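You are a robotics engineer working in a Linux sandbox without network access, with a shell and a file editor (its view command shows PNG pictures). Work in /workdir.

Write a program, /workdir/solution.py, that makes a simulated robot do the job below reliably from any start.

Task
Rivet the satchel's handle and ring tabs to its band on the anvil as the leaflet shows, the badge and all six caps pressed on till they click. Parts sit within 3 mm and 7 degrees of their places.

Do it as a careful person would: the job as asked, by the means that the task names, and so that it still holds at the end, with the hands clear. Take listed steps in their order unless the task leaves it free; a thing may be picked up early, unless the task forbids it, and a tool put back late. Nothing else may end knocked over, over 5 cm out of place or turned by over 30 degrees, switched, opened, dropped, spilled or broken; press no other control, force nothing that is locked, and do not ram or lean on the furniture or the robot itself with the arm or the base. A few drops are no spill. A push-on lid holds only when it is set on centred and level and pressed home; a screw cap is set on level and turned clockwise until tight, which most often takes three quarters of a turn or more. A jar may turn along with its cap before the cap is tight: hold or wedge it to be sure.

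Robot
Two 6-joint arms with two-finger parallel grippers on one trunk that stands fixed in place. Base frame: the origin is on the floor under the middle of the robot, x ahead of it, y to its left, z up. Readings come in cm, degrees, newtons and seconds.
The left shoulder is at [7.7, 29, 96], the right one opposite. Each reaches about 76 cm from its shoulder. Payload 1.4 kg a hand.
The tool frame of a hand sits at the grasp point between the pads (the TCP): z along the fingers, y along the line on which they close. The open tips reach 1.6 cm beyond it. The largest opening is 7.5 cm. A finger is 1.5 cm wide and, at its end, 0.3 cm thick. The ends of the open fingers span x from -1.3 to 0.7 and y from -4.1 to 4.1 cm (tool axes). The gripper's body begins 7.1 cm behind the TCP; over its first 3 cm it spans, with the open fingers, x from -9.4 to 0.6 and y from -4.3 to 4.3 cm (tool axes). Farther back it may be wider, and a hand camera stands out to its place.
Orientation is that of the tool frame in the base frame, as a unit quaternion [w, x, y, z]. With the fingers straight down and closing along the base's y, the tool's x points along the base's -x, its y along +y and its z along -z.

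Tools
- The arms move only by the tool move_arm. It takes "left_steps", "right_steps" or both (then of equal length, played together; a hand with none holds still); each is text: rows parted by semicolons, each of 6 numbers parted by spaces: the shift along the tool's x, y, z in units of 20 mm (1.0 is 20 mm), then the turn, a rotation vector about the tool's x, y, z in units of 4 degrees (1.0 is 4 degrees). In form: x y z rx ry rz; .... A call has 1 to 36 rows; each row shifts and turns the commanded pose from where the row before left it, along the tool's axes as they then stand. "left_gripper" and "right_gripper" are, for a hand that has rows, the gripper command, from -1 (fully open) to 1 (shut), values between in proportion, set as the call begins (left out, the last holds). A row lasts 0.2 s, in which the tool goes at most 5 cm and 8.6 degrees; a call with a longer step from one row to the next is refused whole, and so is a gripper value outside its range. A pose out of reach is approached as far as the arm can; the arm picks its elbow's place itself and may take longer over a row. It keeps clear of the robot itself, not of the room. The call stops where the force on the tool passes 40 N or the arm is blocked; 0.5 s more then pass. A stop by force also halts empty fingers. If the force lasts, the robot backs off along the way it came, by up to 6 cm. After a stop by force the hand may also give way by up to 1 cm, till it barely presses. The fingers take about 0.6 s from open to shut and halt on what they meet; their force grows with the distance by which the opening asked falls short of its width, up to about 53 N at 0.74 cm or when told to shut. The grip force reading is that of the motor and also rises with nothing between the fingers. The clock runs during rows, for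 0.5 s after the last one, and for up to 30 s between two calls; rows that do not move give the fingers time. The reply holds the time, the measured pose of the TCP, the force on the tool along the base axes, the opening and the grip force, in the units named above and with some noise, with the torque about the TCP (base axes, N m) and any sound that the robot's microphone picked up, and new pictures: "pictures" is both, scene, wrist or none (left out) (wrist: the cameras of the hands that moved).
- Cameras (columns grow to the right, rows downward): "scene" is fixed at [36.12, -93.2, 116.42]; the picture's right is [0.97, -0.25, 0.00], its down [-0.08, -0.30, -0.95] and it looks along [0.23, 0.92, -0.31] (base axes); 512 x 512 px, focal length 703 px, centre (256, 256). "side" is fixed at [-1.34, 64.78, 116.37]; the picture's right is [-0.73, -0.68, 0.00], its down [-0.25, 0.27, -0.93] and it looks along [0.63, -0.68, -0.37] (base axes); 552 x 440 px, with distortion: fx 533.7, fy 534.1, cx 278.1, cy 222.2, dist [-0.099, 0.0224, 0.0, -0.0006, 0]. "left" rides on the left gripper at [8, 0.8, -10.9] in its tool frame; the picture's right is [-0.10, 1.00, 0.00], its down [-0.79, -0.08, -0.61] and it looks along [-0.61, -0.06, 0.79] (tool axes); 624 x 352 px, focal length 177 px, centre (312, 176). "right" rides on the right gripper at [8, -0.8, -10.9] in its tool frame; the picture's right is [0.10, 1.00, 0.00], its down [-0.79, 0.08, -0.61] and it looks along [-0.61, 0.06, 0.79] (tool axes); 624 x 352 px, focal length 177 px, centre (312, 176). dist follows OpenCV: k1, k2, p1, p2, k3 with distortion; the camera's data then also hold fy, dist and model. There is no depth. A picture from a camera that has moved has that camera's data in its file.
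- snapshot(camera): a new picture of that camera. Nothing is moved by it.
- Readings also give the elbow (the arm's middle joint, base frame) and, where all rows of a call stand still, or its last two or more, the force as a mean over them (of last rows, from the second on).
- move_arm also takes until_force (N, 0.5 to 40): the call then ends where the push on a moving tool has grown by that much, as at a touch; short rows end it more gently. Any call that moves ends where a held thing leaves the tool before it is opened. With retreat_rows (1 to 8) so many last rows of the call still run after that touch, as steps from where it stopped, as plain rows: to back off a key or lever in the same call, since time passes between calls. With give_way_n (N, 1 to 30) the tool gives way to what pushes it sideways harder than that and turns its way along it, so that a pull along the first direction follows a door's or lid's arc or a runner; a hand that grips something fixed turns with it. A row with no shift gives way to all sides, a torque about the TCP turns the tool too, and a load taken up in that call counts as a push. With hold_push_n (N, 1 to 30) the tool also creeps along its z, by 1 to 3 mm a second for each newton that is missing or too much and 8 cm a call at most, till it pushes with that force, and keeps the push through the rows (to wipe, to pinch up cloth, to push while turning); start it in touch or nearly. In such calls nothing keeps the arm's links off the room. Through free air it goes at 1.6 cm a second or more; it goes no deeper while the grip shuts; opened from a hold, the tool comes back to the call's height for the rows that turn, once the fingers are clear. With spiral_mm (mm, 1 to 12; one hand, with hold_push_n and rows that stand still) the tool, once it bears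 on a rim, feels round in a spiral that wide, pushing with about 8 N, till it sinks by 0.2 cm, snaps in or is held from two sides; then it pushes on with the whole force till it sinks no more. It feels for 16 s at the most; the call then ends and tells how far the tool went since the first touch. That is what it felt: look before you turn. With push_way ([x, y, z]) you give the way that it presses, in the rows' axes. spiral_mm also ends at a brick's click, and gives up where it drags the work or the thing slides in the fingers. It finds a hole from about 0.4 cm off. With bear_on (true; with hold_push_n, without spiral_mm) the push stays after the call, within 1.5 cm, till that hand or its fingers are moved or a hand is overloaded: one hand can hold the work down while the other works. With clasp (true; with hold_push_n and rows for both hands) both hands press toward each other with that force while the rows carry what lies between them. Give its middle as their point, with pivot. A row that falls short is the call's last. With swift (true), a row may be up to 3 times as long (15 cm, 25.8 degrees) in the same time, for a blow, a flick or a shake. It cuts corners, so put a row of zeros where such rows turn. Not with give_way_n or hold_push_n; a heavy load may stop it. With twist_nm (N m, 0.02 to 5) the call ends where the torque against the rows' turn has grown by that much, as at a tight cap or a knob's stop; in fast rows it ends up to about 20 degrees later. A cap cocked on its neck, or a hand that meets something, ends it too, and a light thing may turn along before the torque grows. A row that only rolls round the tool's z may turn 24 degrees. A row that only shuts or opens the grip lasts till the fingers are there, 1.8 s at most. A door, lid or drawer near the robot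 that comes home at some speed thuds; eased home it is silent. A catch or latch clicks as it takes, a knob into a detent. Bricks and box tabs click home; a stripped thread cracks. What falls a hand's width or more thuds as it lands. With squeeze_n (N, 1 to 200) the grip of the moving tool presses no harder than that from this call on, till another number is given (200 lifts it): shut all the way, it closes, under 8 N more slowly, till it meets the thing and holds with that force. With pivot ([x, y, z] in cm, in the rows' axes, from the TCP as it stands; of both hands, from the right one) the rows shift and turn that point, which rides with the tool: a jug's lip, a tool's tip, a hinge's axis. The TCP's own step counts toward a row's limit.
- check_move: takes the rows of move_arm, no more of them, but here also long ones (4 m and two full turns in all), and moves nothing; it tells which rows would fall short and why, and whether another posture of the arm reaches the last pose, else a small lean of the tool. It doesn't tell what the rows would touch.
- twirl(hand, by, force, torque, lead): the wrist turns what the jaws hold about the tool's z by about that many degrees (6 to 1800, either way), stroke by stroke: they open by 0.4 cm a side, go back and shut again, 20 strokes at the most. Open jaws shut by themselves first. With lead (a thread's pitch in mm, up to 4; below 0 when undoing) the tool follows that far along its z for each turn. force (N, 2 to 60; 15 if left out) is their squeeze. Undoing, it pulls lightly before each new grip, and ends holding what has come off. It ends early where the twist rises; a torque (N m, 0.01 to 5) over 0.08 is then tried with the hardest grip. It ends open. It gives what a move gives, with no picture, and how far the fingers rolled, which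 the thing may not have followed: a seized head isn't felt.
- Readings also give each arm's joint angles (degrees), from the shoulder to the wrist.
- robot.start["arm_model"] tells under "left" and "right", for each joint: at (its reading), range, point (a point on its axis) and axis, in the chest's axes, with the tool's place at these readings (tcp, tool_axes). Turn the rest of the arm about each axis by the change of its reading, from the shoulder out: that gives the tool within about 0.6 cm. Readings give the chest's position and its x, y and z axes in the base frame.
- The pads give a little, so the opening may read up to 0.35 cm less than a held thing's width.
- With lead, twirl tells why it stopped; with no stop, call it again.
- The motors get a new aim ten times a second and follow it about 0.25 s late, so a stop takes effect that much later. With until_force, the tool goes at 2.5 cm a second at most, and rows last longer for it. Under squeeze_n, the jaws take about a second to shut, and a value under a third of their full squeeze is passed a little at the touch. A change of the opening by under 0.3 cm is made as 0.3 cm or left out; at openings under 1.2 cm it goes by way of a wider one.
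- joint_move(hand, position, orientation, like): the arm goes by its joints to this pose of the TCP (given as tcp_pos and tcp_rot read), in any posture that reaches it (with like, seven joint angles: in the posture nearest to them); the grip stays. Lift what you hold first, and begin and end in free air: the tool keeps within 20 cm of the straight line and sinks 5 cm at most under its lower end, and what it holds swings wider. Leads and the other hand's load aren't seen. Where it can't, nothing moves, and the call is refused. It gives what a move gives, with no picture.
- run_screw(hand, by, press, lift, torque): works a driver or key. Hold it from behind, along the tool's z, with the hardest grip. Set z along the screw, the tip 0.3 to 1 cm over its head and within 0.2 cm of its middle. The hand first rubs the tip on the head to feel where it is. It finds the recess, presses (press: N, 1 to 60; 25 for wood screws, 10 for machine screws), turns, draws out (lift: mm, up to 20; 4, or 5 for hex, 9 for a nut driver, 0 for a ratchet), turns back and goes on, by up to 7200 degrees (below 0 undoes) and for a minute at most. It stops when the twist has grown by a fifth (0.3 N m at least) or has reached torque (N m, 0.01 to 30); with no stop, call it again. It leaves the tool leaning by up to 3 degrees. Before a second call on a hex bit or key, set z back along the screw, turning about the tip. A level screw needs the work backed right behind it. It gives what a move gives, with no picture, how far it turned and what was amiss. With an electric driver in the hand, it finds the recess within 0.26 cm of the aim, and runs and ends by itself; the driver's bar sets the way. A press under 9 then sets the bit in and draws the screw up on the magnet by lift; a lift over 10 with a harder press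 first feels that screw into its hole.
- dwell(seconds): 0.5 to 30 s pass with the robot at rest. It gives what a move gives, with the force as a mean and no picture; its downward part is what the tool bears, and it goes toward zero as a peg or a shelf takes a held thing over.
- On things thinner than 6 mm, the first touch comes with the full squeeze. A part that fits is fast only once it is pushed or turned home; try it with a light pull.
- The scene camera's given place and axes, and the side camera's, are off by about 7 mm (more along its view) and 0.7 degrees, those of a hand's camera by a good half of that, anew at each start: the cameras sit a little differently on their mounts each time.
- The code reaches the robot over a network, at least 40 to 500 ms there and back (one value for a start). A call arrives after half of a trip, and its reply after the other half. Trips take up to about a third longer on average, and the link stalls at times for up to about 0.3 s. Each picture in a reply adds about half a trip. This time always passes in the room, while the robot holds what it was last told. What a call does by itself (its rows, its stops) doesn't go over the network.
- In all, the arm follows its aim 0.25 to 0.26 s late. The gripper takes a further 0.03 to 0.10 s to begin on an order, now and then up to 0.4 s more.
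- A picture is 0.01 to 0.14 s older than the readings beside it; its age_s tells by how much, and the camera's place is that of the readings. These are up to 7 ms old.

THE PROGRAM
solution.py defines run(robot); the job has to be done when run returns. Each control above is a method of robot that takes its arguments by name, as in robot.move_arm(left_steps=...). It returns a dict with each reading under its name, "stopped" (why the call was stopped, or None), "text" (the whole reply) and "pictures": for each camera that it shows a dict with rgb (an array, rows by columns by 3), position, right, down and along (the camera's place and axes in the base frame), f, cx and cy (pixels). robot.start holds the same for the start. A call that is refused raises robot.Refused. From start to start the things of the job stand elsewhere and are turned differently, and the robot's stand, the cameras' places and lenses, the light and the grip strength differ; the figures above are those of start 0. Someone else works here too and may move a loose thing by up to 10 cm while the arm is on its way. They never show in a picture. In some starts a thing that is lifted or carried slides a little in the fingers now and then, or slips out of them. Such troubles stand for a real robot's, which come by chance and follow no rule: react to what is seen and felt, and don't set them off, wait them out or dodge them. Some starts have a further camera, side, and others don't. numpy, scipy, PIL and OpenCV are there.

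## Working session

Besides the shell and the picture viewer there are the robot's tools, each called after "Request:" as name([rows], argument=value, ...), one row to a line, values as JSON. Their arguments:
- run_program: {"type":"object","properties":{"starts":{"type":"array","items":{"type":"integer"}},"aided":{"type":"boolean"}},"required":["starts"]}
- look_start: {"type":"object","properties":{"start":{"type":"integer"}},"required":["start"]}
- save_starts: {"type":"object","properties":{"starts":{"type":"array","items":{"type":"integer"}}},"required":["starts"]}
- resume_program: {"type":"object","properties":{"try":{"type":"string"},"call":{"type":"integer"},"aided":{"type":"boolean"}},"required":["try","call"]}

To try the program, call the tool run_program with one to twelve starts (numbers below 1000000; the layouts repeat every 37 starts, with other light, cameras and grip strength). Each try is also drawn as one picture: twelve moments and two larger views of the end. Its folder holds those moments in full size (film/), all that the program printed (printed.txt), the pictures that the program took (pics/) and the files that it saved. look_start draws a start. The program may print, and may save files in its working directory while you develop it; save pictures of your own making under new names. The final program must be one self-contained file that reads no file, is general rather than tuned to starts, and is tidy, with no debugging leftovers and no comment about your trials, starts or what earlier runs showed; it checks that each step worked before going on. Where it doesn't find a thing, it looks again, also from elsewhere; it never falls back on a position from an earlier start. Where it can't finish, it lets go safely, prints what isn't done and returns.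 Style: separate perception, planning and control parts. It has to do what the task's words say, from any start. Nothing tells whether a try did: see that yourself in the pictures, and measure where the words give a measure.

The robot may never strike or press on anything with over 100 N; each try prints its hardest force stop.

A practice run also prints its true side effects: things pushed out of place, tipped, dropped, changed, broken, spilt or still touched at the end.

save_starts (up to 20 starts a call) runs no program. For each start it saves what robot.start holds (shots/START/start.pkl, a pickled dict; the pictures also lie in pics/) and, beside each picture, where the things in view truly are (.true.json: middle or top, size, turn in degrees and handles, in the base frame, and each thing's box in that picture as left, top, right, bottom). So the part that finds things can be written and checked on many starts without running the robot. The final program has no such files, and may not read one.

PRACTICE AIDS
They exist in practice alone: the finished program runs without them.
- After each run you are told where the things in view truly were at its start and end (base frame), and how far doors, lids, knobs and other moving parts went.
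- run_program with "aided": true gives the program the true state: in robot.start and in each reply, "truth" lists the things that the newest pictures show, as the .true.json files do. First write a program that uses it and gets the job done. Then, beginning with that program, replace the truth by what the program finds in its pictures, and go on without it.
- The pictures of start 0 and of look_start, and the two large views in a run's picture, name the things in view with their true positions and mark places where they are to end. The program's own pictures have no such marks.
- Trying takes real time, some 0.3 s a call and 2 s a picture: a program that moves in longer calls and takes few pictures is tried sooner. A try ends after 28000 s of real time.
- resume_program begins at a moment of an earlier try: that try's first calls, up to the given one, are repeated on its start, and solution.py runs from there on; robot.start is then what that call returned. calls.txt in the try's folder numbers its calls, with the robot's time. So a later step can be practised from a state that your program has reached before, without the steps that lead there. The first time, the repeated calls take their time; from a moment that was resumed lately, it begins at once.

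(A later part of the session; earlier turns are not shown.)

```bash
cd /workdir && ls runs/062_start227 runs/062_start250; cat runs/062_start227/dev.txt | cut -c1-220 | sed -n 1,400p | grep -n "" | sed -n 150,330p
```

```text
runs/062_start227:
calls.txt
dev.txt
end.pkl
film
film.png
log.txt
pics
printed.txt
solution.py
survey.pkl
v

runs/062_start250:
calls.txt
dev.txt
end.pkl
film
film.png
log.txt
pics
printed.txt
solution.py
survey.pkl
v
150: shut w 2.70 of 2.78 []
151:  in hand [-0.02 -0.03  0.01  0.03 -0.   -0.07] w 2.7 None
152:  belies 263 0.97
153:  in hand [0.91] [ 0.02 -0.    0.01  0.05  0.12  0.  ] w 2.7 None
154:  in hand [0.95] [ 0.01  0.    0.    0.1   0.11 -0.01] w 2.7 None
155:  in hand [0.97] [0.01 0.   0.   0.06 0.27 0.04] w 2.7 None
156:   dab [ 0.16 -0.21  0.01] seen [ 0.21 -0.25  0.07 -0.04 -0.59 -0.03] h 78.02 [-1.5  0.9  0.6]
157:    ends [ 0.19 -0.23  0.04  0.19 -0.23  0.05]
158:    tried [ 0.19 -0.23  0.04]
159:  in hand [0.95] [0.01 0.   0.01 0.12 0.34 0.03] w 2.7 None
160:   dab [-0.03 -0.26  0.04] seen [ 0.   -0.25  0.08 -0.17 -0.29 -0.18] h 78.04 [-1.9  0.6  1.1]
161:    ends [ 0.03 -0.26  0.03 -0.06 -0.26  0.11]
162:    tried [-0.06 -0.26  0.11]
163:  in hand [0.94] [ 0.03 -0.01  0.02  0.11  0.6   0.1 ] w 2.7 None
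164:   dab [-0.1  -0.21  0.04] seen [-0.11 -0.2   0.06 -0.14 -0.57 -0.25] h 78.01 [ 0.9 -0.2  3.1]
165:    ends [-0.06 -0.2   0.02 -0.16 -0.2   0.09]
166:    tried [-0.16 -0.2   0.09]
167:  in hand [0.95] [ 0.   -0.    0.01  0.1   0.28  0.  ] w 2.7 None
168:   dab [-0.02 -0.25  0.05] seen [-0.01 -0.23  0.06 -0.06 -0.31 -0.22] h 78.03 [-0.2  0.   0.4]
169:    ends [ 0.03 -0.24  0.05 -0.07 -0.24  0.07]
170:    tried [-0.07 -0.24  0.07]
171:  in hand [0.96] [ 0.01 -0.    0.02  0.13  0.56  0.03] w 2.7 None
172:   dab [-0.02 -0.22  0.05] seen [-0.04 -0.21  0.05 -0.1  -0.42 -0.22] h 78.01 [ 0.6 -0.   1.6]
173:    ends [ 0.02 -0.22  0.03 -0.09 -0.22  0.08]
174:    tried [-0.09 -0.22  0.08]
175:  in hand [0.96] [ 0.    0.    0.01  0.1   0.3  -0.03] w 2.7 None
176:   dab [ 0.01 -0.1   0.04] seen [ 0.   -0.13  0.06 -0.14 -0.29 -0.13] h 78.02 [-0.5  0.2  1.3]
177:    ends [ 0.03 -0.12  0.03 -0.02 -0.12  0.09]
178:    tried [-0.02 -0.12  0.09]
179:  in hand [0.97] [ 0.02 -0.    0.03  0.19  0.45 -0.04] w 2.7 None
180:   dab [-0.36  0.18 -0.6 ] seen [-0.3   0.27 -0.68  0.5   0.47  0.2 ] h 77.33 [-1.7  0.6 -0.2]
181:    ends [-0.37  0.23 -0.56 -0.13  0.23 -0.77]
182:  DABS strip left [-0.37  0.23 -0.56] 7
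183: RESULT strip at 0.0 cm from  q 0.83 [ 0.02 -0.01  0.07 -0.13  2.38 -0.16] None call 307
184:  gleam 0.49  gleam 0.53  gleam 0.50  gleam 0.53  gleam 0.46  gleam 0.51  gleam 0.45  gleam 0.58  gleam 0.50  gleam 0.51  gleam 0.46  gleam 0.55  gleam 0.47  gleam 0.54 POSTS [True, True, True, True, True, True]
185:  gleam 0.49  gleam 0.53  gleam 0.50  gleam 0.53  gleam 0.46  gleam 0.51  gleam 0.45  gleam 0.58  gleam 0.50  gleam 0.51  gleam 0.46  gleam 0.55  gleam 0.47  gleam 0.54STEP DONE the strip at 0.0 cm from the anvil's middl
186:PLAN band at 0.0 cm from t band [56.9 23.8 76. ]->[57.2  3.9 76.8] left cost 5.7 tilt 31->31 az -20->-90 at [-2.7 -0.  -0.3]
187: seen [-0.02  0.08  0.    0.    0.    0.11] [0.85, 0.85, 0.85, 0.85] None
188:  belies 281 0.85
189: at grasp err [-0.03  0.09 -0.09  0.13 -0.2  -0.05] [-0.17 -0.02  0.1 ]
190: shut w 3.91 of 4.06 []
191:  in hand [-0.01  0.01  0.   -0.29 -0.02 -0.24] w 3.91 None
192:  belies 298 0.94
193:  in hand [0.96] [-0.02 -0.    0.03 -0.22 -0.17  0.1 ] w 3.91 None
194:  in hand [0.96] [ 0.    0.02 -0.   -0.37  0.02  0.24] w 3.91 None
195:  in hand [0.97] [ 0.    0.02 -0.01 -0.38  0.09  0.24] w 3.91 None
196:   dab [ 0.07 -0.19 -0.07] seen [ 0.04 -0.26  0.02 -0.22 -0.51 -0.12] h 77.95 [ 0.8 -0.2  3.3]
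197:    ends [ 0.08 -0.22 -0.06  0.04 -0.22  0.02]
198:    tried [ 0.08 -0.22 -0.06]
199:  in hand [0.96] [ 0.    0.02 -0.01 -0.35  0.09  0.27] w 3.91 None
200:   dab [ 0.  -0.2  0. ] seen [ 0.   -0.21  0.03 -0.17 -0.51 -0.15] h 77.98 [-1.6  0.6  0.9]
201:    ends [ 0.03 -0.2  -0.01 -0.03 -0.2   0.06]
202:    tried [-0.03 -0.2   0.06]
203:  in hand [0.96] [-0.    0.02 -0.   -0.34  0.05  0.19] w 3.91 None
204:   dab [-0.06 -0.17 -0.01] seen [-0.02 -0.18  0.03 -0.2  -0.37  0.01] h 77.96 [-1.6  0.7  1.1]
205:    ends [-0.04 -0.18 -0.02 -0.03 -0.18  0.05]
206:    tried [-0.03 -0.18  0.05]
207:  in hand [0.96] [ 0.01  0.01 -0.01 -0.22  0.08  0.23] w 3.91 None
208:   dab [-0.06 -0.01 -0.53] seen [-0.03  0.08 -0.55  0.09 -0.14 -0.03] h 77.41 [ 0.6 -0.4 -0.4]
209:    ends [-0.05  0.06 -0.52 -0.06  0.06 -0.55]
210:  DABS band left [-0.05  0.06 -0.52] 4
211: RESULT band at 0.0 cm from t q 0.77 [-0.13  0.1  -0.01 -0.12 -0.49 -0.11] None call 340
212:STEP DONE the band at 0.0 cm from the anvil's middle call 340 real 1302
213:PLAN badge at 0.0 cm from  badge [47.2 -0.9 75.4]->[57.2  3.9 77.2] left cost 5.2 tilt 45->45 az -81->-90 at [-0.4  0.   0.8]
214: seen [ 0.02 -0.06  0.    0.   -0.    0.04] [1.0] None
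215:  belies 18 1.00
216: at grasp err [-0.05 -0.1  -0.05 -0.03 -0.02 -0.22] [-0.15 -0.05 -0.22]
217: shut w 1.68 of 1.76 []
218:  in hand [-0.09 -0.04  0.08 -0.   -0.   -0.01] w 1.68 None
219:  belies 14 1.00
220:  in hand [1.0] [-0.02  0.   -0.    0.   -0.23 -0.  ] w 1.68 None
221:  in hand [1.0] [-0.02  0.   -0.   -0.   -0.11 -0.  ] w 1.68 None
222:  in hand [1.0] [-0.02  0.   -0.    0.   -0.23 -0.  ] w 1.68 None
223:   dab [-0.1   0.11 -0.13] seen [-0.06  0.09 -0.06 -0.04 -0.01 -0.01] h 77.22 [0.1 0.  3.1]
224:   levelled [0.01 0.1  0.03] None
225:  in hand [1.0] [ 0.05  0.    0.01  0.01 -0.07 -0.01] w 1.68 None
226:   dab [ 0.31  0.21 -0.01] seen [ 0.31  0.18 -0.01 -0.01 -0.32  0.04] h 77.32 [0.6 0.1 2.7]
227:    tried [ 0.31  0.19 -0.03]
228:  in hand [1.0] [ 0.05  0.    0.01  0.01 -0.17 -0.01] w 1.68 None
229:   dab [ 0.12  0.19 -0.01] seen [ 0.08  0.11 -0.01 -0.11 -0.16  0.16] h 77.34 [-0.6  0.5  2.9]
230:    tried [ 0.12  0.12 -0.01]
231:  in hand [1.0] [ 0.05  0.    0.01  0.01 -0.08 -0.  ] w 1.68 None
232:   dab [-0.    0.01 -0.16] seen [ 0.01 -0.   -0.14  0.23 -0.1  -0.15] h 77.19 [-1.8  0.2  2.1]
233:  DABS badge left [-0.02 -0.1  -0.16] 3
234: RESULT badge at 0.0 cm from  q 1.00 [ 0.08 -0.01  0.02 -0.02  0.89 -0.08] None call 371
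235:PUSH badge [57.   4.  77.2]->[57.   4.  77.2] left cost 16.7 tilt 27->27 az -30->-30 at [-0.3 -0.5  0.8] r 57
236:   on top [ 0.02 -0.11  0.07] [ 0.8  -0.67  5.04] 0.41
237:   press 20 [ 0.03 -0.01  0.04] [-0.3   0.46  3.64] most 27.5 13 []
238:   press 25 [-0.19  0.03  0.09] [-1.86  0.96  0.69] most 27.5 16 []
239:    HEARD heard: snap call 381
240:   press 27 [-0.22  0.07 -0.11] [-2.08  1.35  3.37] most 27.5 22 ['heard: snap']
241:  SNAP badge True 28
242:  belies 441 0.91
243:STEP DONE the badge at 0.0 cm from the anvil's middle call 383 real 1539
244:PLAN ring tab at 12.1 cm f ring tab [43.2  7.1 74. ]->[57.2 16.  77.1] left cost 2.1 tilt 20->20 az 76->-0 at [ 1.6 -0.1  1.7]
245: seen [-0.    0.07 -0.   -0.    0.   -0.06] [0.92] None
246:  belies 74 0.93
247: at grasp err [-0.08  0.08  0.01  0.17  0.   -0.16] [-0.06  0.26  0.07]
248: shut w 0.34 of 0.34 []
249:  in hand [-0.03 -0.01 -0.03  1.26  0.   -0.84] w 0.34 None
250:  belies 64 0.97
251:  in hand [0.92] [ 0.    0.01 -0.   -0.01  0.2   0.13] w 0.34 None
252:  in hand [0.91] [0.01 0.01 0.   0.   0.14 0.15] w 0.34 None
253:  in hand [0.88] [ 0.01  0.02  0.01 -0.19  0.07  0.08] w 0.34 None
254:   dab [-0.08  0.06 -0.97] seen [-0.07  0.05 -0.96  0.01 -0.1  -0.18] h 76.92 [ 0.3 -0.3  0.6]
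255:    ends [-0.14  0.08 -0.97 -0.14  0.08 -0.97]
256:  DABS ring tab left [-0.14  0.08 -0.97] 1
257: RESULT ring tab at 12.1 cm f q 0.82 [-0.01  0.05 -0.   -0.4   0.42 -0.32] None call 408
258:STEP DONE the ring tab at 12.1 cm from the anvil's middle call 408 real 1629
259:PLAN ring tab at -12.1 cm  ring tab [63.3  0.2 74. ]->[57.2 -8.2 77.1] right cost 21.7 tilt 40->40 az -5->90 at [1.2 0.  0.9]
260: seen [ 0.19 -0.02  0.01  0.    0.   -0.27] [1.0] None
261:  belies 23 1.00
262: at grasp err [ 0.07 -0.08 -0.07 -0.29  0.05 -0.1 ] [1.45 0.59 0.2 ]
263: shut w 2.91 of 3.00 []
264:  in hand [0.   0.02 0.   0.   0.   0.  ] w 2.91 None
265:  belies 9 0.00
266:    HEARD heard: thud, thud call 417
267:  in hand [0.74, 0.8, 0.71, 0.71] [-0.15  0.02 -0.07 -0.43  0.32  0.03] w 2.91 None
268:  in hand [0.78] [-0.06  0.02 -0.01 -0.54 -0.39  0.03] w 2.91 None
269:  in hand [0.93] [-0.02  0.01 -0.02 -0.07  0.47  0.01] w 2.91 None
270:   dab [ 0.25  0.07 -0.06] seen [ 0.28  0.05 -0.04 -0.15 -0.89 -0.3 ] h 77.77 [ 0.1 -0.4  2.2]
271:    ends [ 0.28  0.05 -0.05  0.28  0.05 -0.05]
272:    tried [ 0.28  0.05 -0.05]
273:  in hand [0.85] [-0.03  0.02 -0.01 -0.4   0.12  0.04] w 2.91 None
274:   dab [ 0.06  0.02 -0.08] seen [ 0.09 -0.01 -0.05  0.63 -0.24  0.42] h 77.75 [-1.1  0.   2.6]
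275:    ends [ 0.07  0.02 -0.06  0.07  0.02 -0.06]
276:    tried [ 0.07  0.02 -0.06]
277:  in hand [0.9] [-0.01  0.01 -0.01 -0.16  0.51  0.01] w 2.91 None
278:   dab [ 0.13 -0.03 -0.09] seen [ 0.13 -0.02 -0.08  0.33 -0.83 -0.15] h 77.75 [2.1 0.3 2.7]
279:    ends [ 0.13 -0.02 -0.08  0.13 -0.02 -0.08]
280:    tried [ 0.13 -0.02 -0.08]
281:  in hand [0.84] [-0.04  0.01 -0.01 -0.38 -0.02  0.02] w 2.92 None
282:   dab [ 0.1   0.03 -0.11] seen [ 0.14  0.05 -0.07  1.17 -0.4   0.1 ] h 77.74 [0.7 0.3 1.9]
283:    ends [ 0.11  0.06 -0.07  0.11  0.06 -0.07]
284:    tried [ 0.11  0.06 -0.07]
285:  in hand [0.83] [-0.08  0.01 -0.02 -0.15 -0.56  0.01] w 2.92 None
286:   dab [ 0.03 -0.18 -0.08] seen [ 0.06 -0.09 -0.02  1.16 -0.78 -0.33] h 77.74 [-1.3 -0.5  1.8]
287:    ends [ 0.04 -0.11 -0.02  0.04 -0.11 -0.02]
288:    tried [ 0.04 -0.11 -0.02]
289:  in hand [0.84] [-0.09  0.01 -0.03 -0.01 -0.38  0.01] w 2.92 None
290:   dab [ 0.02 -0.17 -0.08] seen [ 0.04 -0.15 -0.05  0.37 -0.5  -0.27] h 77.71 [ 0.6 -0.5  2.3]
291:    ends [ 0.   -0.15 -0.05  0.   -0.15 -0.05]
292:    tried [ 0.   -0.15 -0.05]
293:  in hand [0.74, 0.78, 0.68, 0.7] [-0.07  0.01 -0.03 -0.19 -0.21  0.02] w 2.92 None
294:   dab [ 0.01 -0.11 -0.07] seen [ 0.04 -0.1  -0.07  0.35 -0.42 -0.03] h 77.71 [-1.2 -0.4  2. ]
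295:    ends [-0.   -0.1  -0.07 -0.   -0.1  -0.07]
296:    tried [-0.   -0.1  -0.07]
297:  in hand [0.72, 0.71, 0.68, 0.7] [-0.09  0.01 -0.03 -0.1  -0.57  0.  ] w 2.92 None
298:   dab [ 0.07 -0.09 -0.09] seen [ 0.05  0.01 -0.06  0.9  -0.64 -0.05] h 77.71 [ 2.4 -0.1  2.5]
299:    ends [ 0.04  0.   -0.06  0.04  0.   -0.06]
300:    tried [ 0.04  0.   -0.06]
301:  in hand [0.79] [-0.03  0.01 -0.02 -0.24  0.08  0.01] w 2.92 None
302:  in hand [0.77] [-0.08  0.01 -0.03 -0.04 -0.43  0.  ] w 2.91 None
303:   dab [ 0.11  0.09 -0.2 ] seen [ 0.17  0.17 -0.07  0.77 -0.51 -0.29] h 77.67 [-2.1 -0.8  2.5]
304:    ends [ 0.09  0.17 -0.11  0.09  0.17 -0.11]
305:    tried [ 0.09  0.17 -0.11]
306:  in hand [0.75] [-0.08  0.   -0.03  0.03 -0.4   0.  ] w 2.91 None
307:   dab [-0.    0.05 -0.12] seen [ 0.01  0.07 -0.1   0.2  -0.41 -0.12] h 77.67 [ 1.1 -0.1  3.2]
308:    ends [-0.05  0.09 -0.1  -0.05  0.09 -0.1 ]
309:    tried [-0.05  0.09 -0.1 ]
310:  in hand [0.72, 0.58, 0.69, 0.69] [-0.09  0.01 -0.03  0.08 -0.48 -0.01] w 2.91 None
311:   dab [ 0.01  0.06 -0.11] seen [ 0.03  0.07 -0.09  0.22 -0.56 -0.  ] h 77.67 [ 1.3 -0.1  3.6]
312:    ends [-0.03  0.07 -0.09 -0.03  0.07 -0.09]
313:    tried [-0.03  0.07 -0.09]
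314:  in hand [0.78] [-0.09  0.   -0.03  0.12 -0.42 -0.01] w 2.91 None
315:   dab [ 0.04  0.03 -0.12] seen [ 0.04  0.03 -0.11 -0.12 -0.31 -0.1 ] h 77.64 [ 0.2 -0.2  3.1]
316:    ends [-0.03  0.01 -0.12 -0.03  0.01 -0.12]
317:    tried [-0.03  0.01 -0.12]
318:  in hand [0.72, 0.53, 0.63, 0.7] [-0.07 -0.   -0.03  0.22 -0.28 -0.02] w 2.91 None
319:   dab [-0.06  0.05 -0.11] seen [-0.03  0.04 -0.12 -0.14 -0.51 -0.06] h 77.65 [-1.8 -0.4  2.6]
320:    ends [-0.13 -0.   -0.12 -0.13 -0.   -0.12]
321:    tried [-0.13 -0.   -0.12]
322:  in hand [0.72, 0.65, 0.54, 0.7] [-0.06  0.   -0.02  0.13 -0.23  0.  ] w 2.91 None
323:   dab [-0.01  0.15 -0.12] seen [-0.02  0.15 -0.13 -0.01 -0.47  0.26] h 77.66 [0.5 0.1 3.5]
324:    ends [-0.11  0.07 -0.13 -0.11  0.07 -0.13]
325:    tried [-0.11  0.07 -0.13]
326:  in hand [0.7, 0.6, 0.51, 0.7] [-0.07  0.01 -0.02  0.11 -0.29 -0.01] w 2.91 None
327:   dab [ 0.    0.1  -0.15] seen [ 0.04  0.01 -0.16  0.13 -0.44  0.  ] h 77.64 [-1.6 -0.1  3.1]
328:    ends [-0.07 -0.02 -0.15 -0.07 -0.02 -0.15]
329:    tried [-0.07 -0.02 -0.15]
330:  in hand [0.7, 0.68, 0.52, 0.72] [-0.06  0.   -0.02  0.16 -0.16 -0.01] w 2.91 None
```

```bash
cd /workdir && wc -l src/*.py && cat src/60_job.py
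```

```text
   179 src/10_geometry.py
   356 src/20_camera.py
   208 src/21_shapes.py
    80 src/22_parts.py
   436 src/23_find.py
    18 src/24_scene.py
    82 src/25_scene.py
   159 src/26_survey.py
   434 src/30_plan.py
   218 src/40_arm.py
   363 src/50_hands.py
   383 src/60_job.py
  2916 total


# =============================================================================================
# The job
# =============================================================================================

POST_TIP = POST_LENGTH - DIMPLE_DEPTH  # above the anvil's top

# How far a part sinks unforced when it has found its place, and how much of that proves it.
SINKINGS = {POST: (DIMPLE_DEPTH, 0.11), BADGE: (0.16, 0.07), CAP: (0.4, 0.2)}


class Unreachable(Trouble):
    """No hand gets at a part."""


class Hopeless(Exception):
    """The job cannot be finished."""


class Job:
    """Fills the slots in the leaflet's order, and checks each step before the next."""

    PATIENCE, TIME_LIMIT = 14, 8000  # tries and recoveries for one step; seconds for them all

    def __init__(self, robot):
        self.hands = Hands(robot)
        self.snaps = 0  # how many had been heard when the last step was done
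        self.steps = leaflet_steps()
        self.slots = [slot for step in self.steps for slot in step]
        self.scene = self.planner = None

    # ---- Knowing where the parts are

    def survey(self):
        views = self.hands.tour()
        self.scene = self.hands.scene = read_scene(views)
        self.planner = self.hands.planner = Planner(self.scene, [arm.eye for arm in self.hands.arms.values()])
        for place in self.planner.sweep_places():
            views += self.hands.look_round(self.planner.lookout(place), 2)
        self.scene.hints = []
        self.take_stock(views)
        recalibrate(self.scene, views)
        dump(dict(sc=self.scene, V=views), 'survey.pkl'); stock(self)  #D
        self.search(self.scene.anvil.place)

    def take_stock(self, views):
        """Looks in the views for all the missing parts, and closely at the doubtful ones."""
        plan = Plan(views, self.scene.bench, [self.scene.anvil, *self.scene.placed])
        find_missing_parts(self.scene, plan)
        for _ in range(3):
            find_missing_rivets(self.scene, plan)
            if not self.scene.doubtful():
                break
            for body in self.scene.doubtful():
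                self.examine(body)

    def search(self, place):
        """Looks for the missing parts, first round a place and then farther off, until all are found."""
        scene = self.scene
        places = [place, *sorted(self.planner.sweep_places(), key=lambda other: norm(other - place))]
        views, visited = [], []
        while places and len(visited) < 12 and not scene.complete():
            hints = [hint for hint in scene.hints if all(norm((hint - spot)[:2]) > 4 for spot in visited)]
            visited.append(hints[0] if hints else places.pop(0))
            views += self.hands.look_round(self.planner.lookout(visited[-1]), 3)
            if views:
                self.take_stock(views)
        if not scene.complete():
            self.take_stock(views + self.hands.tour())
        for body in sorted(scene.ghosts, key=scene.ghosts.get, reverse=True):
            if scene.ghosts[body] > 0.5 and scene.missing(body.shape):
                scene.loose.append(body)
        scene.hints, scene.ghosts = [], {}
        stock(self)  #D

    def examine(self, body):
        """Looks closely at a loose small part, to be sure what it is and how it lies; tells whether it is there."""
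        blockers, supports = self.scene.standing(body), self.scene.supports()
        views = self.hands.look_round(body.middle, 3, [body])
        score, found = reidentify(body, views, blockers, supports) if views else (min(body.certainty, 1), body)
        if score > 0.4 and found.shape is CAP and 35 < tilt_of(found.pose) < 140 and all(
                bore_shows(view, found) < 0.4 for view in views):
            views += self.hands.look_round(found.middle, 1, [body], found.pose[:3, 2])
            score, found = reidentify(found, views, blockers, supports)
        print('EXAMINED', describe((min(body.certainty, 9), body)), '->', describe((score, found)), len(views), TR(self.hands.arm, found), 'call', self.hands.arm.robot.n)  #D
        self.scene.forget(body)
        score *= not doubles(found, blockers)
        if score > 0.7:
            self.scene.loose.append(found)
        else:
            self.scene.ghosts.update({body: 0, found: score})
        return score > 0.7

    # ---- Moving the parts

    def relay(self, body, transfers):
        """Moves a part to another place on the table."""
        transfer = self.hands.first_possible(transfers)
        if transfer is None:
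            raise Unreachable("no hand gets at a %s" % body.shape.name)
        print('RELAY', plan_text(body, transfer), 'tilt %.0f -> %.0f' % (tilt_of(body.pose), tilt_of(transfer.goal)))  #D
        self.hands.pick(body, transfer)
        self.release_slot(body)
        self.deposit()

    def deposit(self):
        """Sets the held part down at its goal on the table, and sees how it has come to rest."""
        body = self.hands.held
        self.hands.carry()
        self.hands.set_down()
        if body.shape in SMALL and not self.examine(body):
            self.search(body.place)

    def put_away(self):
        """Lays the held part aside."""
        hands, transfer = self.hands, self.hands.transfer
        hands.check_grip()
        self.release_slot(hands.held)
        options = self.planner.returns(hands.held, transfer.start, [transfer.grasp])
        transfer.goal = transfer.start
        hands.transfer = hands.first_possible(option for option in options if option.eye is transfer.eye) or transfer
        self.deposit()

    def release_slot(self, body):
        """Counts a part as loose."""
        self.scene.forget(body)
        self.scene.loose.append(body)
        body.sunk = -np.inf
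        for slot in self.slots:
            if slot.part is body:
                slot.part, slot.done = None, False

    def shift(self, body, attempt=0):
        """Stands a fallen part up, or moves an upright one to where it gets to its slots more easily."""
        goals = [goal for slot in self.slots if slot.shape is body.shape and not slot.done for goal in slot.goals(self.scene)]
        fallen = tilt_of(body.pose) > 35
        self.relay(body, self.planner.rightings(body, 5 + 8 * attempt) if fallen else self.planner.stopovers(body, goals))

    def free(self, body, attempt):
        """Shifts a part or, if no hand gets at it, the nearest other one that may be in the way."""
        gaps = {other: norm(apply(other.pose, other.shape.edges) - body.place).min()
                for other in self.scene.loose if other.shape in (*ROUND, *TALL) and other is not body}
        for each in [body, *sorted((other for other in gaps if gaps[other] < 7), key=gaps.get)]:
            with contextlib.suppress(Unreachable):
                return self.shift(each, attempt)
        raise Trouble("no hand gets at a %s" % body.shape.name)

    def make_way(self):
        """Moves the parts that are in the way or would be hard to get at later, as far as that can be done now."""
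        finished = [Body(slot.shape, slot.goals(self.scene)[0]) for slot in self.slots if slot.shape in (BAND, *TALL)]
        passed = []
        for _ in range(36):
            body = next((body for body in self.scene.loose if body.shape in (*TALL, *ROUND) and body not in passed), None)
            if body is None:
                return
            passed.append(body)
            if self.planner.needs_moving(body, finished):
                with contextlib.suppress(Unreachable):
                    self.shift(body)

    def take_for(self, slot):
        """Takes up the part that suits the slot best, after moving it about if need be."""
        goals = slot.goals(self.scene)
        for attempt in range(7):
            parts = [slot.part] if slot.part else [body for body in self.scene.loose if body.shape is slot.shape]
            upright = [body for body in parts if tilt_of(body.pose) <= 35]
            if not parts:
                self.search(self.scene.anvil.place)
                if all(body.shape is not slot.shape for body in self.scene.loose):
                    break
            elif not upright:
                self.free(parts[0], attempt)
            else:
                costs = self.planner.outlook(slot.shape, [body.pose for body in upright], goals)
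                upright = [upright[k] for k in np.argsort(costs)[:3]]
                options = heapq.merge(*(self.planner.deliveries(body, goals) for body in upright), key=lambda t: t.cost)
                transfer = self.hands.first_possible(options)
                cost = transfer.cost - transfer.crowding if transfer else np.inf
                if cost > (30 if slot.shape is BADGE else 9):
                    stopover = next(self.planner.stopovers(upright[0], goals), None)
                    if transfer is None or attempt < 2 and stopover and stopover.cost + 4 < cost:
                        self.free(upright[0], attempt)
                        continue
                body = next(body for body in upright if body.pose is transfer.start)
                print('PLAN', str(slot)[4:25], plan_text(body, transfer))  #D
                self.hands.pick(body, transfer)
                return self.release_slot(body)
        raise Trouble("no %s can be taken up" % slot.shape.name)

    def fit(self, slot):
        """Puts the held part in its slot and lets it go."""
        hands, body = self.hands, self.hands.held

        def above(height):
            return lambda: shifted(slot.home(self.scene, hands.transfer.goal), height * Z)

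        hands.carry(self.planner.beside_posts(body, hands.transfer.goal) if slot.shape in (STRIP, BAND) else 0 * Z)
        if slot.shape in SINKINGS:
            depth, enough = SINKINGS[slot.shape]
            hands.insert(above(depth), slot.ends, depth, enough)
            if slot.shape is CAP:
                hands.press_held()
        else:
            hands.thread(above(POST_TIP - slot.height), slot.ends)
            hands.arm.reach(hands.carrying(above({STRIP: 0.6, BAND: 0.4}.get(slot.shape, 0.1))()))
        hands.let_go()
        self.scene.loose.remove(body)
        self.scene.placed.append(body)
        slot.part, body.sunk = body, POST_HEAD if body.shape is POST else -np.inf

    # ---- Checking

    def look_at(self, slots):
        """Near views of the parts of neighbouring slots, or of both ends of a long one."""
        middle = np.mean([slot.along for slot in slots])
        places = [(middle, 3)] if slots[0].shape.radius < 5 else [(-9.6, 2), (9.6, 2)]
        views = [view for along, count in places for view in self.hands.look_round(
            self.scene.on_anvil(along, slots[0].height + 0.5)[:3, 3], count, [slot.part for slot in slots])]
        if not views:
            raise Trouble("%s cannot be looked at" % slots[0])
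        return views

    def inspect(self, slots, views):
        """Returns those of the slots whose parts do not sit well."""
        homes = [slot.home(self.scene, slot.part.pose) for slot in slots]
        for slot, home in zip(slots, homes):
            slot.part.pose = home
        askew, lost = [], []
        for slot, home in zip(slots, homes):
            there = measure(slot.part, home, views, self.scene.bodies())
            print(' RESULT', str(slot)[4:25], 'q %.2f' % slot.part.match, twist_between(home, slot.part.pose), TR(self.hands.arm, slot.part), 'call', self.hands.arm.robot.n)  #D
            if not there:
                lost.append(slot.part)
            elif sits_well(slot.part, home, slot.ends):
                measure_level(slot.part, home, views, self.scene.bodies())
            else:
                askew.append(slot)
        if lost:
            raise Astray(lost, homes[0][:3, 3])
        return askew

    def posts_stand(self, slot, views):
        """Whether all the posts show through the holes of this slot's part."""
        posts = [anchor.part for anchor in slot.anchors]
        for post in posts:
            measure_level(post, post.pose, views, self.scene.bodies())
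        print(' POSTS', [gleams(post, views) for post in posts])  #D
        return all(gleams(post, views) for post in posts)

    def band_stays(self):
        """Whether the band, with all that is on it, is still on the anvil."""
        slot = next(slot for slot in self.slots if slot.shape is BAND)
        view = Watch(self.scene).add(self.hands.arm.view())
        return not belies(view, slot.part, self.scene.bodies(), 40) or measure(
            Body(BAND, slot.part.pose), slot.part.pose, self.look_at([slot]), self.scene.bodies(slot.part))

    # ---- The steps

    def fill_slots(self, slots):
        for slot in slots:
            self.take_for(slot)
            self.fit(slot)

    def check(self, slots):
        """Tells whether the parts of a step are right; mends those that are not."""
        first = slots[0]
        if first.proud and self.hands.snaps > self.snaps:
            return True
        views = self.look_at(slots)
        askew = self.inspect(slots, views)
        if first.shape is STRIP and (askew or not self.posts_stand(first, views)):
            self.relay(first.part, self.planner.returns(first.part, first.part.pose, grasps_of(STRIP)))
            raise Trouble("the strip does not go over the posts")
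        if first.proud and not askew and not self.hands.press_home(first.part):
            askew = slots
        self.fill_slots(askew)
        return not askew

    def try_step(self, slots):
        if slots is self.steps[0] or slots[0].shape in (STRIP, HANDLE):
            self.make_way()
        self.fill_slots([slot for slot in slots if slot.part is None])
        if self.check(slots):
            if slots[0].proud and not self.band_stays():
                for slot in self.slots:
                    slot.done = False
                raise Hopeless("the band has come off the anvil")
            self.snaps = self.hands.snaps
            for slot in slots:
                slot.done = True
                if slot.proud:
                    slot.part.pose = shifted(slot.home(self.scene, slot.part.pose), -slot.proud * Z)
            print('STEP DONE', slots[0], 'call', self.hands.arm.robot.n, 'real %.0f' % (_time.time() - T0))  #D

    def straighten(self, slot):
        """Turns a riveted ring tab back into line if it has been pushed round; tells whether it is in line."""
        tab, home = slot.part, slot.home(self.scene, slot.part.pose)
        for attempt in range(5):
            with contextlib.suppress(Trouble):
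                self.hands.arm.lift(3)
                turn = measure_swivel(tab, home, self.look_at([slot]), self.scene.bodies())
                print(' SWIVEL', str(slot)[4:25], 'q %.2f' % tab.match, twist_between(home, tab.pose), TR(self.hands.arm, tab), 'call', self.hands.arm.robot.n)  #D
                if turn < YAW_LEEWAY + 0.5 * attempt:
                    return True
                pinches = (each for each in self.planner.deliveries(tab, [home]) if each.grasp.width < 1)
                transfer = attempt < 4 and turn < np.inf and self.hands.first_possible(pinches)
                if transfer:
                    print('PLAN swivel', plan_text(tab, transfer))  #D
                    self.hands.swivel(tab, transfer)
        return False

    def recover(self, trouble):
        """Frees the hand, finds what has gone astray, and has the top layer on the anvil checked again."""
        print('TROUBLE', trouble, 'call', self.hands.arm.robot.n)  #D
        self.planner.mishaps.append(self.hands.arm.fingers)
        self.hands.arm.lift(3)
        if isinstance(trouble, Astray):
            for body in trouble.bodies:
                self.release_slot(body)
                self.scene.forget(body)
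        if self.hands.held:
            self.put_away()
        if not self.snaps:
            covers = [slot for slot in self.slots if slot.shape in (STRIP, BAND) and slot.part]
            for slot in covers[-1:] or self.slots:
                slot.done = False
        if isinstance(trouble, Astray):
            self.search(trouble.place)

    def begin(self):
        """Surveys the table, and anew if that is cut short."""
        for _ in range(2):
            with contextlib.suppress(Trouble):
                return self.survey()
            print('SURVEY AGAIN')  #D
            self.hands.arm.lift(3)
        return self.survey()

    def work(self):
        self.begin()
        trouble, setbacks = None, collections.Counter()
        while not all(slot.done for slot in self.slots):
            step = next(step for step in self.steps if not all(slot.done for slot in step))
            try:
                if trouble:
                    self.recover(trouble)
                else:
                    self.try_step(step)
                trouble = None
            except Trouble as new:
                trouble = new
            setbacks[step[0]] += not step[0].done
            if not step[0].done and (setbacks[step[0]] > self.PATIENCE or self.hands.arm.reply["time_s"] > self.TIME_LIMIT):
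                raise Hopeless(trouble or "%s does not stay in its place" % step[0])
        for slot in self.slots:
            if slot.shape is TAB:
                DEV_TURN(self, slot)  #D
                slot.done = self.straighten(slot)

    def leave(self):
        """Lets go of what is held and takes the hands away."""
        for _ in range(3):
            with contextlib.suppress(Trouble):
                self.hands.arm.lift(3)
                if self.hands.held:
                    self.put_away()
                return self.hands.park()


def run(robot):
    robot = Recorder(robot)  #D
    job = Job(robot)
    try:
        job.work()
    except (Trouble, Hopeless) as trouble:
        print("Stopped: %s." % trouble)
    except Exception: print(_tb.format_exc())  #D
    dump(dict(job=job), 'end.pkl')  #D
    job.leave()
    for slot in job.slots:
        if not slot.done:
            print("Not done: %s." % slot)
```

```bash
cd /workdir && cat src/50_hands.py
```

```text
class Astray(Trouble):
    """Parts are not where, or not what, they were thought to be."""

    def __init__(self, bodies, place):
        super().__init__("a %s is not where it should be" % bodies[0].shape.name)
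        self.bodies, self.place = bodies, place


class Hands:
    """Takes parts up and sets them down, with the pictures guiding the arms."""

    SQUEEZE, FIRM_SQUEEZE, TOUCH = 30, 50, 3.6  # the forces of grips and of a dab, in N

    def __init__(self, robot):
        self.arms = {hand: Arm(robot, hand) for hand in ("right", "left")}
        self.arm = self.arms["left"]
        self.scene = self.planner = self.watch = None
        self.held = self.transfer = self.width = None
        self.first_hold = self.hold = None  # the held part's pose in the tool frame: at first, and since it last slid

    @property
    def snaps(self):
        return sum(arm.snaps for arm in self.arms.values())

    def headroom(self):
        """The height above which the way is free, and the corners of the hand and its load."""
        floor = TABLE + 10 if self.scene is None else self.scene.top() + 2
        load = [apply(self.held.pose, self.held.shape.corners)] if self.held else []
        return floor, np.vstack([gripper(LOOKING).corners, *load])

    def go(self, target, **options):
        self.arm.travel(target, *self.headroom(), **options)

    def park(self):
        self.go(station(self.arm.eye, *PARKED))

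    def use(self, eye):
        """Makes this eye's arm the working one, and takes the other out of its way."""
        if self.arm.eye is not eye:
            self.park()
        self.arm = self.arms[eye.hand]
        return self.arm

    def can_go(self, eye, *targets):
        return self.use(eye).can_travel(targets, *self.headroom())

    def first_possible(self, transfers):
        """The first of the transfers that the robot would let its arm make, or None."""
        refused = []
        for transfer in itertools.takewhile(lambda _: len(refused) < 40, itertools.islice(transfers, 400)):
            targets = np.array([transfer.start, transfer.goal]) @ transfer.grasp.fingers
            if all(eye is not transfer.eye or abs(targets - other)[:, :3, :3].max() > 0.2
                   or abs(targets - other).max() > 3 for eye, other in refused):
                if self.can_go(transfer.eye, *targets):
                    return transfer
                refused.append((transfer.eye, targets))
        return None

    def tour(self):
        """Views of the whole table from well above it."""
        views = []
        for arm in self.arms.values():
            self.use(arm.eye)
            for stop in TOUR:
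                self.go(station(arm.eye, *stop), rest=4, opening=7.5, look=True)
                views.append(arm.view())
        return views

    def see(self, trust=1.0):
        view = self.watch.add(self.arm.view())
        self.arm.drift = self.arm.drift + trust * (view.slack - self.arm.drift)
        keep(view, self)  #D
        return view

    def visit(self, target, unsure=(), **options):
        """Goes to the target and has a first look from there."""
        self.go(target, look=True, **options)
        self.watch = Watch(self.scene, unsure)
        return self.see()

    def look_round(self, place, count, unsure=(), along=0 * Z):
        """Up to so many near views of a place, from different sides, or else along a direction."""
        views, self.watch = [], Watch(self.scene, unsure)
        for _ in range(count):
            options = heapq.merge(*(self.planner.view_poses(arm.eye, place, unsure, views, along, 3 * (arm is not self.arm))
                                    for arm in self.arms.values()), key=lambda option: option[0])
            for _, eye, target in itertools.islice(options, 30):
                with contextlib.suppress(FellShort):
                    if self.can_go(eye, target):
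                        self.go(target, opening=LOOKING, look=True)
                        views.append(self.see())
                        break
        return views

    def approach(self, body, transfer):
        """Brings the open fingers round a part."""
        arm, grasp = self.use(transfer.eye), transfer.grasp
        body.pose = transfer.start

        def above(height):
            return shifted(body.pose @ grasp.fingers, height * Z)

        def gap():
            return clearance(gripper(round(grasp.opening, 1)), above(0), self.scene.standing(body))

        planned_gap = gap()
        views = [self.visit(above(3), [body], opening=grasp.opening)]
        refind(body, views, self.scene.bodies())
        print(' seen', twist_between(transfer.start, body.pose), body.fits, TR(arm, body))  #D
        if belies(views[0], body, self.scene.bodies(), 7 if body.shape.radius < 5 else -1):
            raise Astray([body], transfer.start[:3, 3])
        arm.reach(above(2), 1)
        arm.reach(above(1.2), 0.6, look=True)
        views.append(self.see())
        refine(body, views, self.scene.bodies(), (2, 1.5))
        if gap() < min(0.05, planned_gap - 0.08):
            print('NO ROOM', gap(), planned_gap)  #D
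            raise Astray([body], transfer.start[:3, 3])
        arm.reach(above(0.5), 0.5)
        arm.reach(above(0), 0.4)
        miss = arm.settle(above(0), 0.12)
        print(' at grasp err', twist_between(above(0), arm.fingers), arm.force)  #D
        if miss > 0.5:
            raise Astray([body], body.place)
        if body.shape is POST and grasp.width < 1 and arm.force[2] > 4 and gap() > 0.35:  # down on the table, so too low
            arm.reach(shifted(arm.fingers, 0.7 * Z))
            print(' raised', twist_between(above(0), arm.fingers), arm.force)  #D

    def pick(self, body, transfer):
        self.approach(body, transfer)
        self.shut_on(body, transfer.grasp)
        self.transfer = transfer
        self.arm.lift(2.5)
        self.check_grip()

    def swivel(self, body, transfer):
        """Turns a part that is fast at its origin until it is turned as the transfer's goal is."""
        self.approach(body, transfer)
        arm, start = self.arm, body.pose
        turn = twist_between(start, transfer.goal)[5]
        arm.grip(0, self.SQUEEZE)
        print('  swivel', turn, arm.opening)  #D
        fingers = inverse(start) @ arm.fingers
        for share in (0.5, 1):
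            arm.reach(start @ pose(turn=share * turn * Z) @ fingers, rest=3)
            print('  turned', twist_between(start @ fingers, arm.fingers), arm.force, TR(arm, body))  #D
        arm.grip(transfer.grasp.opening)

    def shut_on(self, body, grasp):
        """Shuts the fingers on a part and finds how it sits between them."""
        arm = self.arm
        squeeze = self.FIRM_SQUEEZE if body.shape is HANDLE else self.SQUEEZE
        arm.grip(0, squeeze, look=True)
        if body.shape is POST and arm.opening > grasp.width + 0.3:  # on the head instead of the shaft
            print(' shut on head', arm.opening)  #D
            arm.grip(grasp.opening)
            arm.lift(0.7)
            arm.grip(0, squeeze, look=True)
        print(' shut w %.2f of %.2f' % (arm.opening, grasp.width), said(arm))  #D
        view, stood = self.see(), body.pose
        held = inverse(view.fingers) @ stood
        body.pose, body.holder = shifted(held, -apply(held, grasp.point_in_part)[1] * Y), arm.eye
        track_shutting(body, view, self.scene.bodies())
        print('  in hand', twist_between(held, body.pose), 'w', self.arm.opening, terr(self.arm, body, view))  #D
        if not 0.75 * grasp.width - 0.1 < arm.opening < grasp.width + 0.3 or belies(view, body, self.scene.bodies(), 40):
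            body.pose, body.holder = stood, None
            arm.grip(grasp.opening)
            raise Astray([body], body.place)
        if body in self.scene.loose:
            body.berth = stood
        self.held, self.first_hold, self.hold, self.width = body, body.pose, body.pose, arm.opening

    def check_grip(self):
        """Makes sure that the part is still between the fingers."""
        if self.arm.opening < 0.5 * self.width:
            body, self.held = self.held, None
            print('LOST', body.shape.name, self.arm.opening, self.arm.fingers[:3, 3], said(self.arm), TR(self.arm, body))  #D
            raise Astray([body], self.arm.fingers[:3, 3])

    def check_hold(self, view):
        """Finds how the part sits between the fingers now."""
        self.check_grip()
        body = self.held
        body.pose = self.hold
        track(body, view, self.scene.bodies(), self.first_hold)
        print('  in hand', body.fits, twist_between(self.hold, body.pose), 'w', self.arm.opening, terr(self.arm, body, view))  #D
        if norm(apply(body.pose, body.shape.outermost) - apply(self.hold, body.shape.outermost)).max() > 0.15:
            self.hold = body.pose

    def carrying(self, goal):
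        """The pose of the fingers that brings the held part to the goal."""
        body, transfer = self.held, self.transfer
        fingers = goal @ inverse(body.pose)
        if body.shape in ROUND:
            spin = turn_of(transfer.goal @ transfer.grasp.fingers @ inverse(fingers)) @ goal[:3, 2]
            fingers = goal @ pose(turn=spin * Z) @ inverse(body.pose)
        return fingers

    def carry(self, aside=0 * Z):
        """Brings the held part to well above its goal."""
        self.check_hold(self.visit(self.carrying(shifted(self.transfer.goal, 3 * Z + aside))))

    def come_down(self, goal, height):
        """Brings the held part down to this height over goal() in short steps, learning the arm's lag."""
        for step, extra in enumerate((1.0, 0.6, 0.3, 0.0)):
            self.arm.reach(self.carrying(shifted(goal(), (height + extra) * Z)), max(1 / (step + 1), 0.4), look=step == 2)
            if step == 2:
                self.check_hold(self.see())

    def dab(self, goal, gain, sink=0.0):
        """Sets the held part down lightly at the goal, or as much lower as it may sink, and learns
        this share of the miss; tells whether the part came to rest there. A post or cap hides its
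        place, so only the other parts are looked at."""
        arm, target, look = self.arm, self.carrying(goal), self.held.shape not in ROUND
        bearing = apply(goal, self.transfer.grasp.point_in_part * (self.held.shape.radius > 5))
        smooth = arm.touch(shifted(target, -sink * Z), bearing, self.TOUCH - 4.5 * sink, 0.3 + sink, look=look)
        self.check_grip()
        miss = twist_between(target, arm.fingers)
        arm.allow_for(gain * miss * smooth)
        if not smooth:
            print('   KICK', said(arm))  #D
            return False
        if look:
            self.watch = Watch(self.scene)
            self.check_hold(self.see(0.5))
        print('   dab', miss[:3], 'seen', twist_between(goal, (VV[-1] if look else arm).fingers @ self.held.pose), 'h %.2f' % self.height(), arm.force.round(1), *said(arm))  #D
        return norm(miss[:2]) < 0.6

    def seen_pose(self):
        """The pose of the held part in the latest picture."""
        return outer_frame(self.watch.views[-1], self.held)

    def height(self):
        """How high the held part is by the joints' readings alone, which tell small changes best."""
        return apply(self.arm.eye.fingers(self.arm.joints), self.hold[:3, 3])[2]

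    def count_level(self, level):
        """Counts the held part as slid along the line of sight until it is at this height; a picture
        tells least how far off it is."""
        fingers, body = self.arm.fingers, self.held
        rise = level - apply(fingers, body.place)[2]
        ray = unit(apply(fingers, body.place) - (fingers @ inverse(self.arm.eye.grip))[:3, 3])
        shift = ray * np.clip(rise, -0.6, 0.6) * ray[2] / (ray[2] ** 2 + 0.17)
        self.hold = body.pose = shifted(body.pose, (*shift[:2], rise) @ fingers[:3, :3])
        print('   levelled', shift, terr(self.arm, self.held, VV[-1]))  #D

    def offsets(self, goal, points):
        """How far these points of the held part are from their places at the goal."""
        return apply(self.arm.fingers @ self.held.pose, points) - apply(goal, points)

    def feel_round(self, entry, ends, sink, has_entered, tried):
        """Dabs round entry() some times, and notes where; tells whether the held part has entered."""
        for attempt in range(8):
            if not self.dab(shifted(entry(), likeliest(tried)), max(0.25, 0.6 / (1 + 0.5 * attempt)), sink):
                break
            if has_entered():
                print('  DABS', self.held.shape.name, self.arm.hand, self.offsets(entry(), ends)[0], len(tried) + 1)  #D
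                return True
            tried.append(max(self.offsets(entry(), ends), key=norm))
            print('    tried', tried[-1])  #D
        self.arm.back_off()
        return False

    def thread(self, entry, ends):
        """Feels for the posts' tips at entry() until these ends of the held part are well over them."""
        def has_entered():
            print('    ends', self.offsets(entry(), ends).ravel())  #D
            if ends.any() and norm(twist_between(self.first_hold, self.hold)[3:]) > 12:
                raise Trouble("the %s has turned between the fingers" % self.held.shape.name)
            return self.offsets(entry(), ends)[:, 2].max() < -0.25

        tried = []
        for _ in range(4):
            self.come_down(entry, 0.4)
            if self.feel_round(entry, ends, 0.45, has_entered, tried):
                return
        raise Trouble("the %s does not go over its posts" % self.held.shape.name)

    def insert(self, entry, ends, depth, enough):
        """Feels for entry(), a hole of this depth, until the held part sinks by enough. If the hole
        is shallow or is not found at once, a dab beside it tells how high the part stands when it has missed."""
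        def has_entered():
            misses.append(self.height())
            aside = norm((self.seen_pose() - entry())[:2, 3]) if self.held.shape is BADGE else 0
            return enough < np.median(misses[:-1]) - misses[-1] < 2 * depth and aside < 0.13

        place, shallow = entry()[:3, 3], depth < 0.3
        outward = unit((place - self.arm.kinematics.base) * [1, 1, 0])
        beside = (0.45 if shallow else 0.35) * outward * (1 if outward @ (self.scene.anvil.place - place) > 0.5 else -1)
        # A post comes down a little beyond where it is seen, the more so the more the hand is tilted.
        beyond = (0.06 * outward + 0.17 * self.arm.fingers[:3, 2] * [1, 1, 0]) * (self.held.shape is POST)
        tried = []
        for probing in (shallow, True, True, True):
            self.come_down(lambda: shifted(entry(), beside * probing), 0.4)
            if probing and not self.dab(shifted(entry(), beside), 0.6):
                self.arm.back_off()
                continue
            if shallow:
                self.count_level(place[2])
            level = self.offsets(entry(), ends)[:, 2].mean()
            tried = [offset for offset in tried if offset[2] > level - enough]
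            misses = [self.height() - (0 if probing else level + 0.13)]
            if self.feel_round(lambda: shifted(entry(), -beyond), ends, depth + 0.05, has_entered, tried):
                return
        raise Trouble("the %s does not go into its place" % self.held.shape.name)

    def press_held(self):
        """Presses the held part on where it stands."""
        arm = self.arm
        target = arm.fingers
        snapped = arm.press(target, apply(target, self.held.place), 0.5)
        print('  SNAPHELD', self.held.shape.name, snapped, round(arm.last_force), 'tilt %.0f' % angle_between(target[:3, 2], -Z), 'r %.0f' % norm((target[:3, 3] - arm.kinematics.base)[:2]), 'w', arm.opening, twist_between(target, arm.fingers))  #D
        if not snapped and arm.opening > 0.5 * self.width:
            self.planner.strong_reach[arm.eye] -= 4
            raise Trouble("the %s does not snap on" % self.held.shape.name)

    def let_go(self):
        arm, body = self.arm, self.held
        body.pose, body.holder, self.held = arm.fingers @ body.pose, None, None
        arm.reach(shifted(arm.fingers, 0.25 * Z))  # friction holds the hand still; it only stops leaning
        arm.grip(self.width + 0.9)
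        arm.lift(3)

    def set_down(self):
        """Lets the held part go at its goal, where that needs no fitting."""
        body, goal = self.held, self.transfer.goal
        self.come_down(lambda: goal, 0.1)
        self.arm.settle(self.carrying(shifted(goal, 0.05 * Z)), 0.4, 0.06, 4)
        self.let_go()
        body.pose = levelled(body.pose, goal)

    def press_home(self, body):
        """Presses on a part with the fingertips; tells whether it has snapped."""
        push = self.first_possible(self.planner.pushes(body))
        if push is None:
            raise Trouble("no hand gets at the %s" % body.shape.name)
        arm = self.arm
        print('PUSH', plan_text(body, push), 'r %.0f' % norm((body.place - arm.kinematics.base)[:2]))  #D

        def above(height):
            return shifted(push.goal @ push.grasp.fingers, body.place - push.goal[:3, 3] + height * Z)

        self.visit(above(2.5), opening=0.35, squeeze_n=200)
        for step, height in enumerate((1.6, 1.1, 0.7)):
            arm.reach(above(height), 1 / (step + 1), look=step == 1)
            if step == 1:
                self.see()
        top = body.place + body.shape.corners[:, 2].max() * Z
        for _ in range(6):
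            arm.touch(above(0), top, self.TOUCH)
            error = twist_between(above(0), arm.fingers)
            print('   on top', error[:3], arm.force, arm.opening)  #D
            if norm(error[:2]) < 0.15:
                break
            arm.allow_for(0.5 * error)
        if norm(error[:3]) > 0.45 or arm.opening > 0.8:
            raise Trouble("the fingertips do not get onto the %s" % body.shape.name)
        snapped = arm.press(shifted(above(0), error[:3]), top, 0.35)
        print('  SNAP', body.shape.name, snapped, round(arm.last_force))  #D
        arm.lift(2.5)
        return snapped
```

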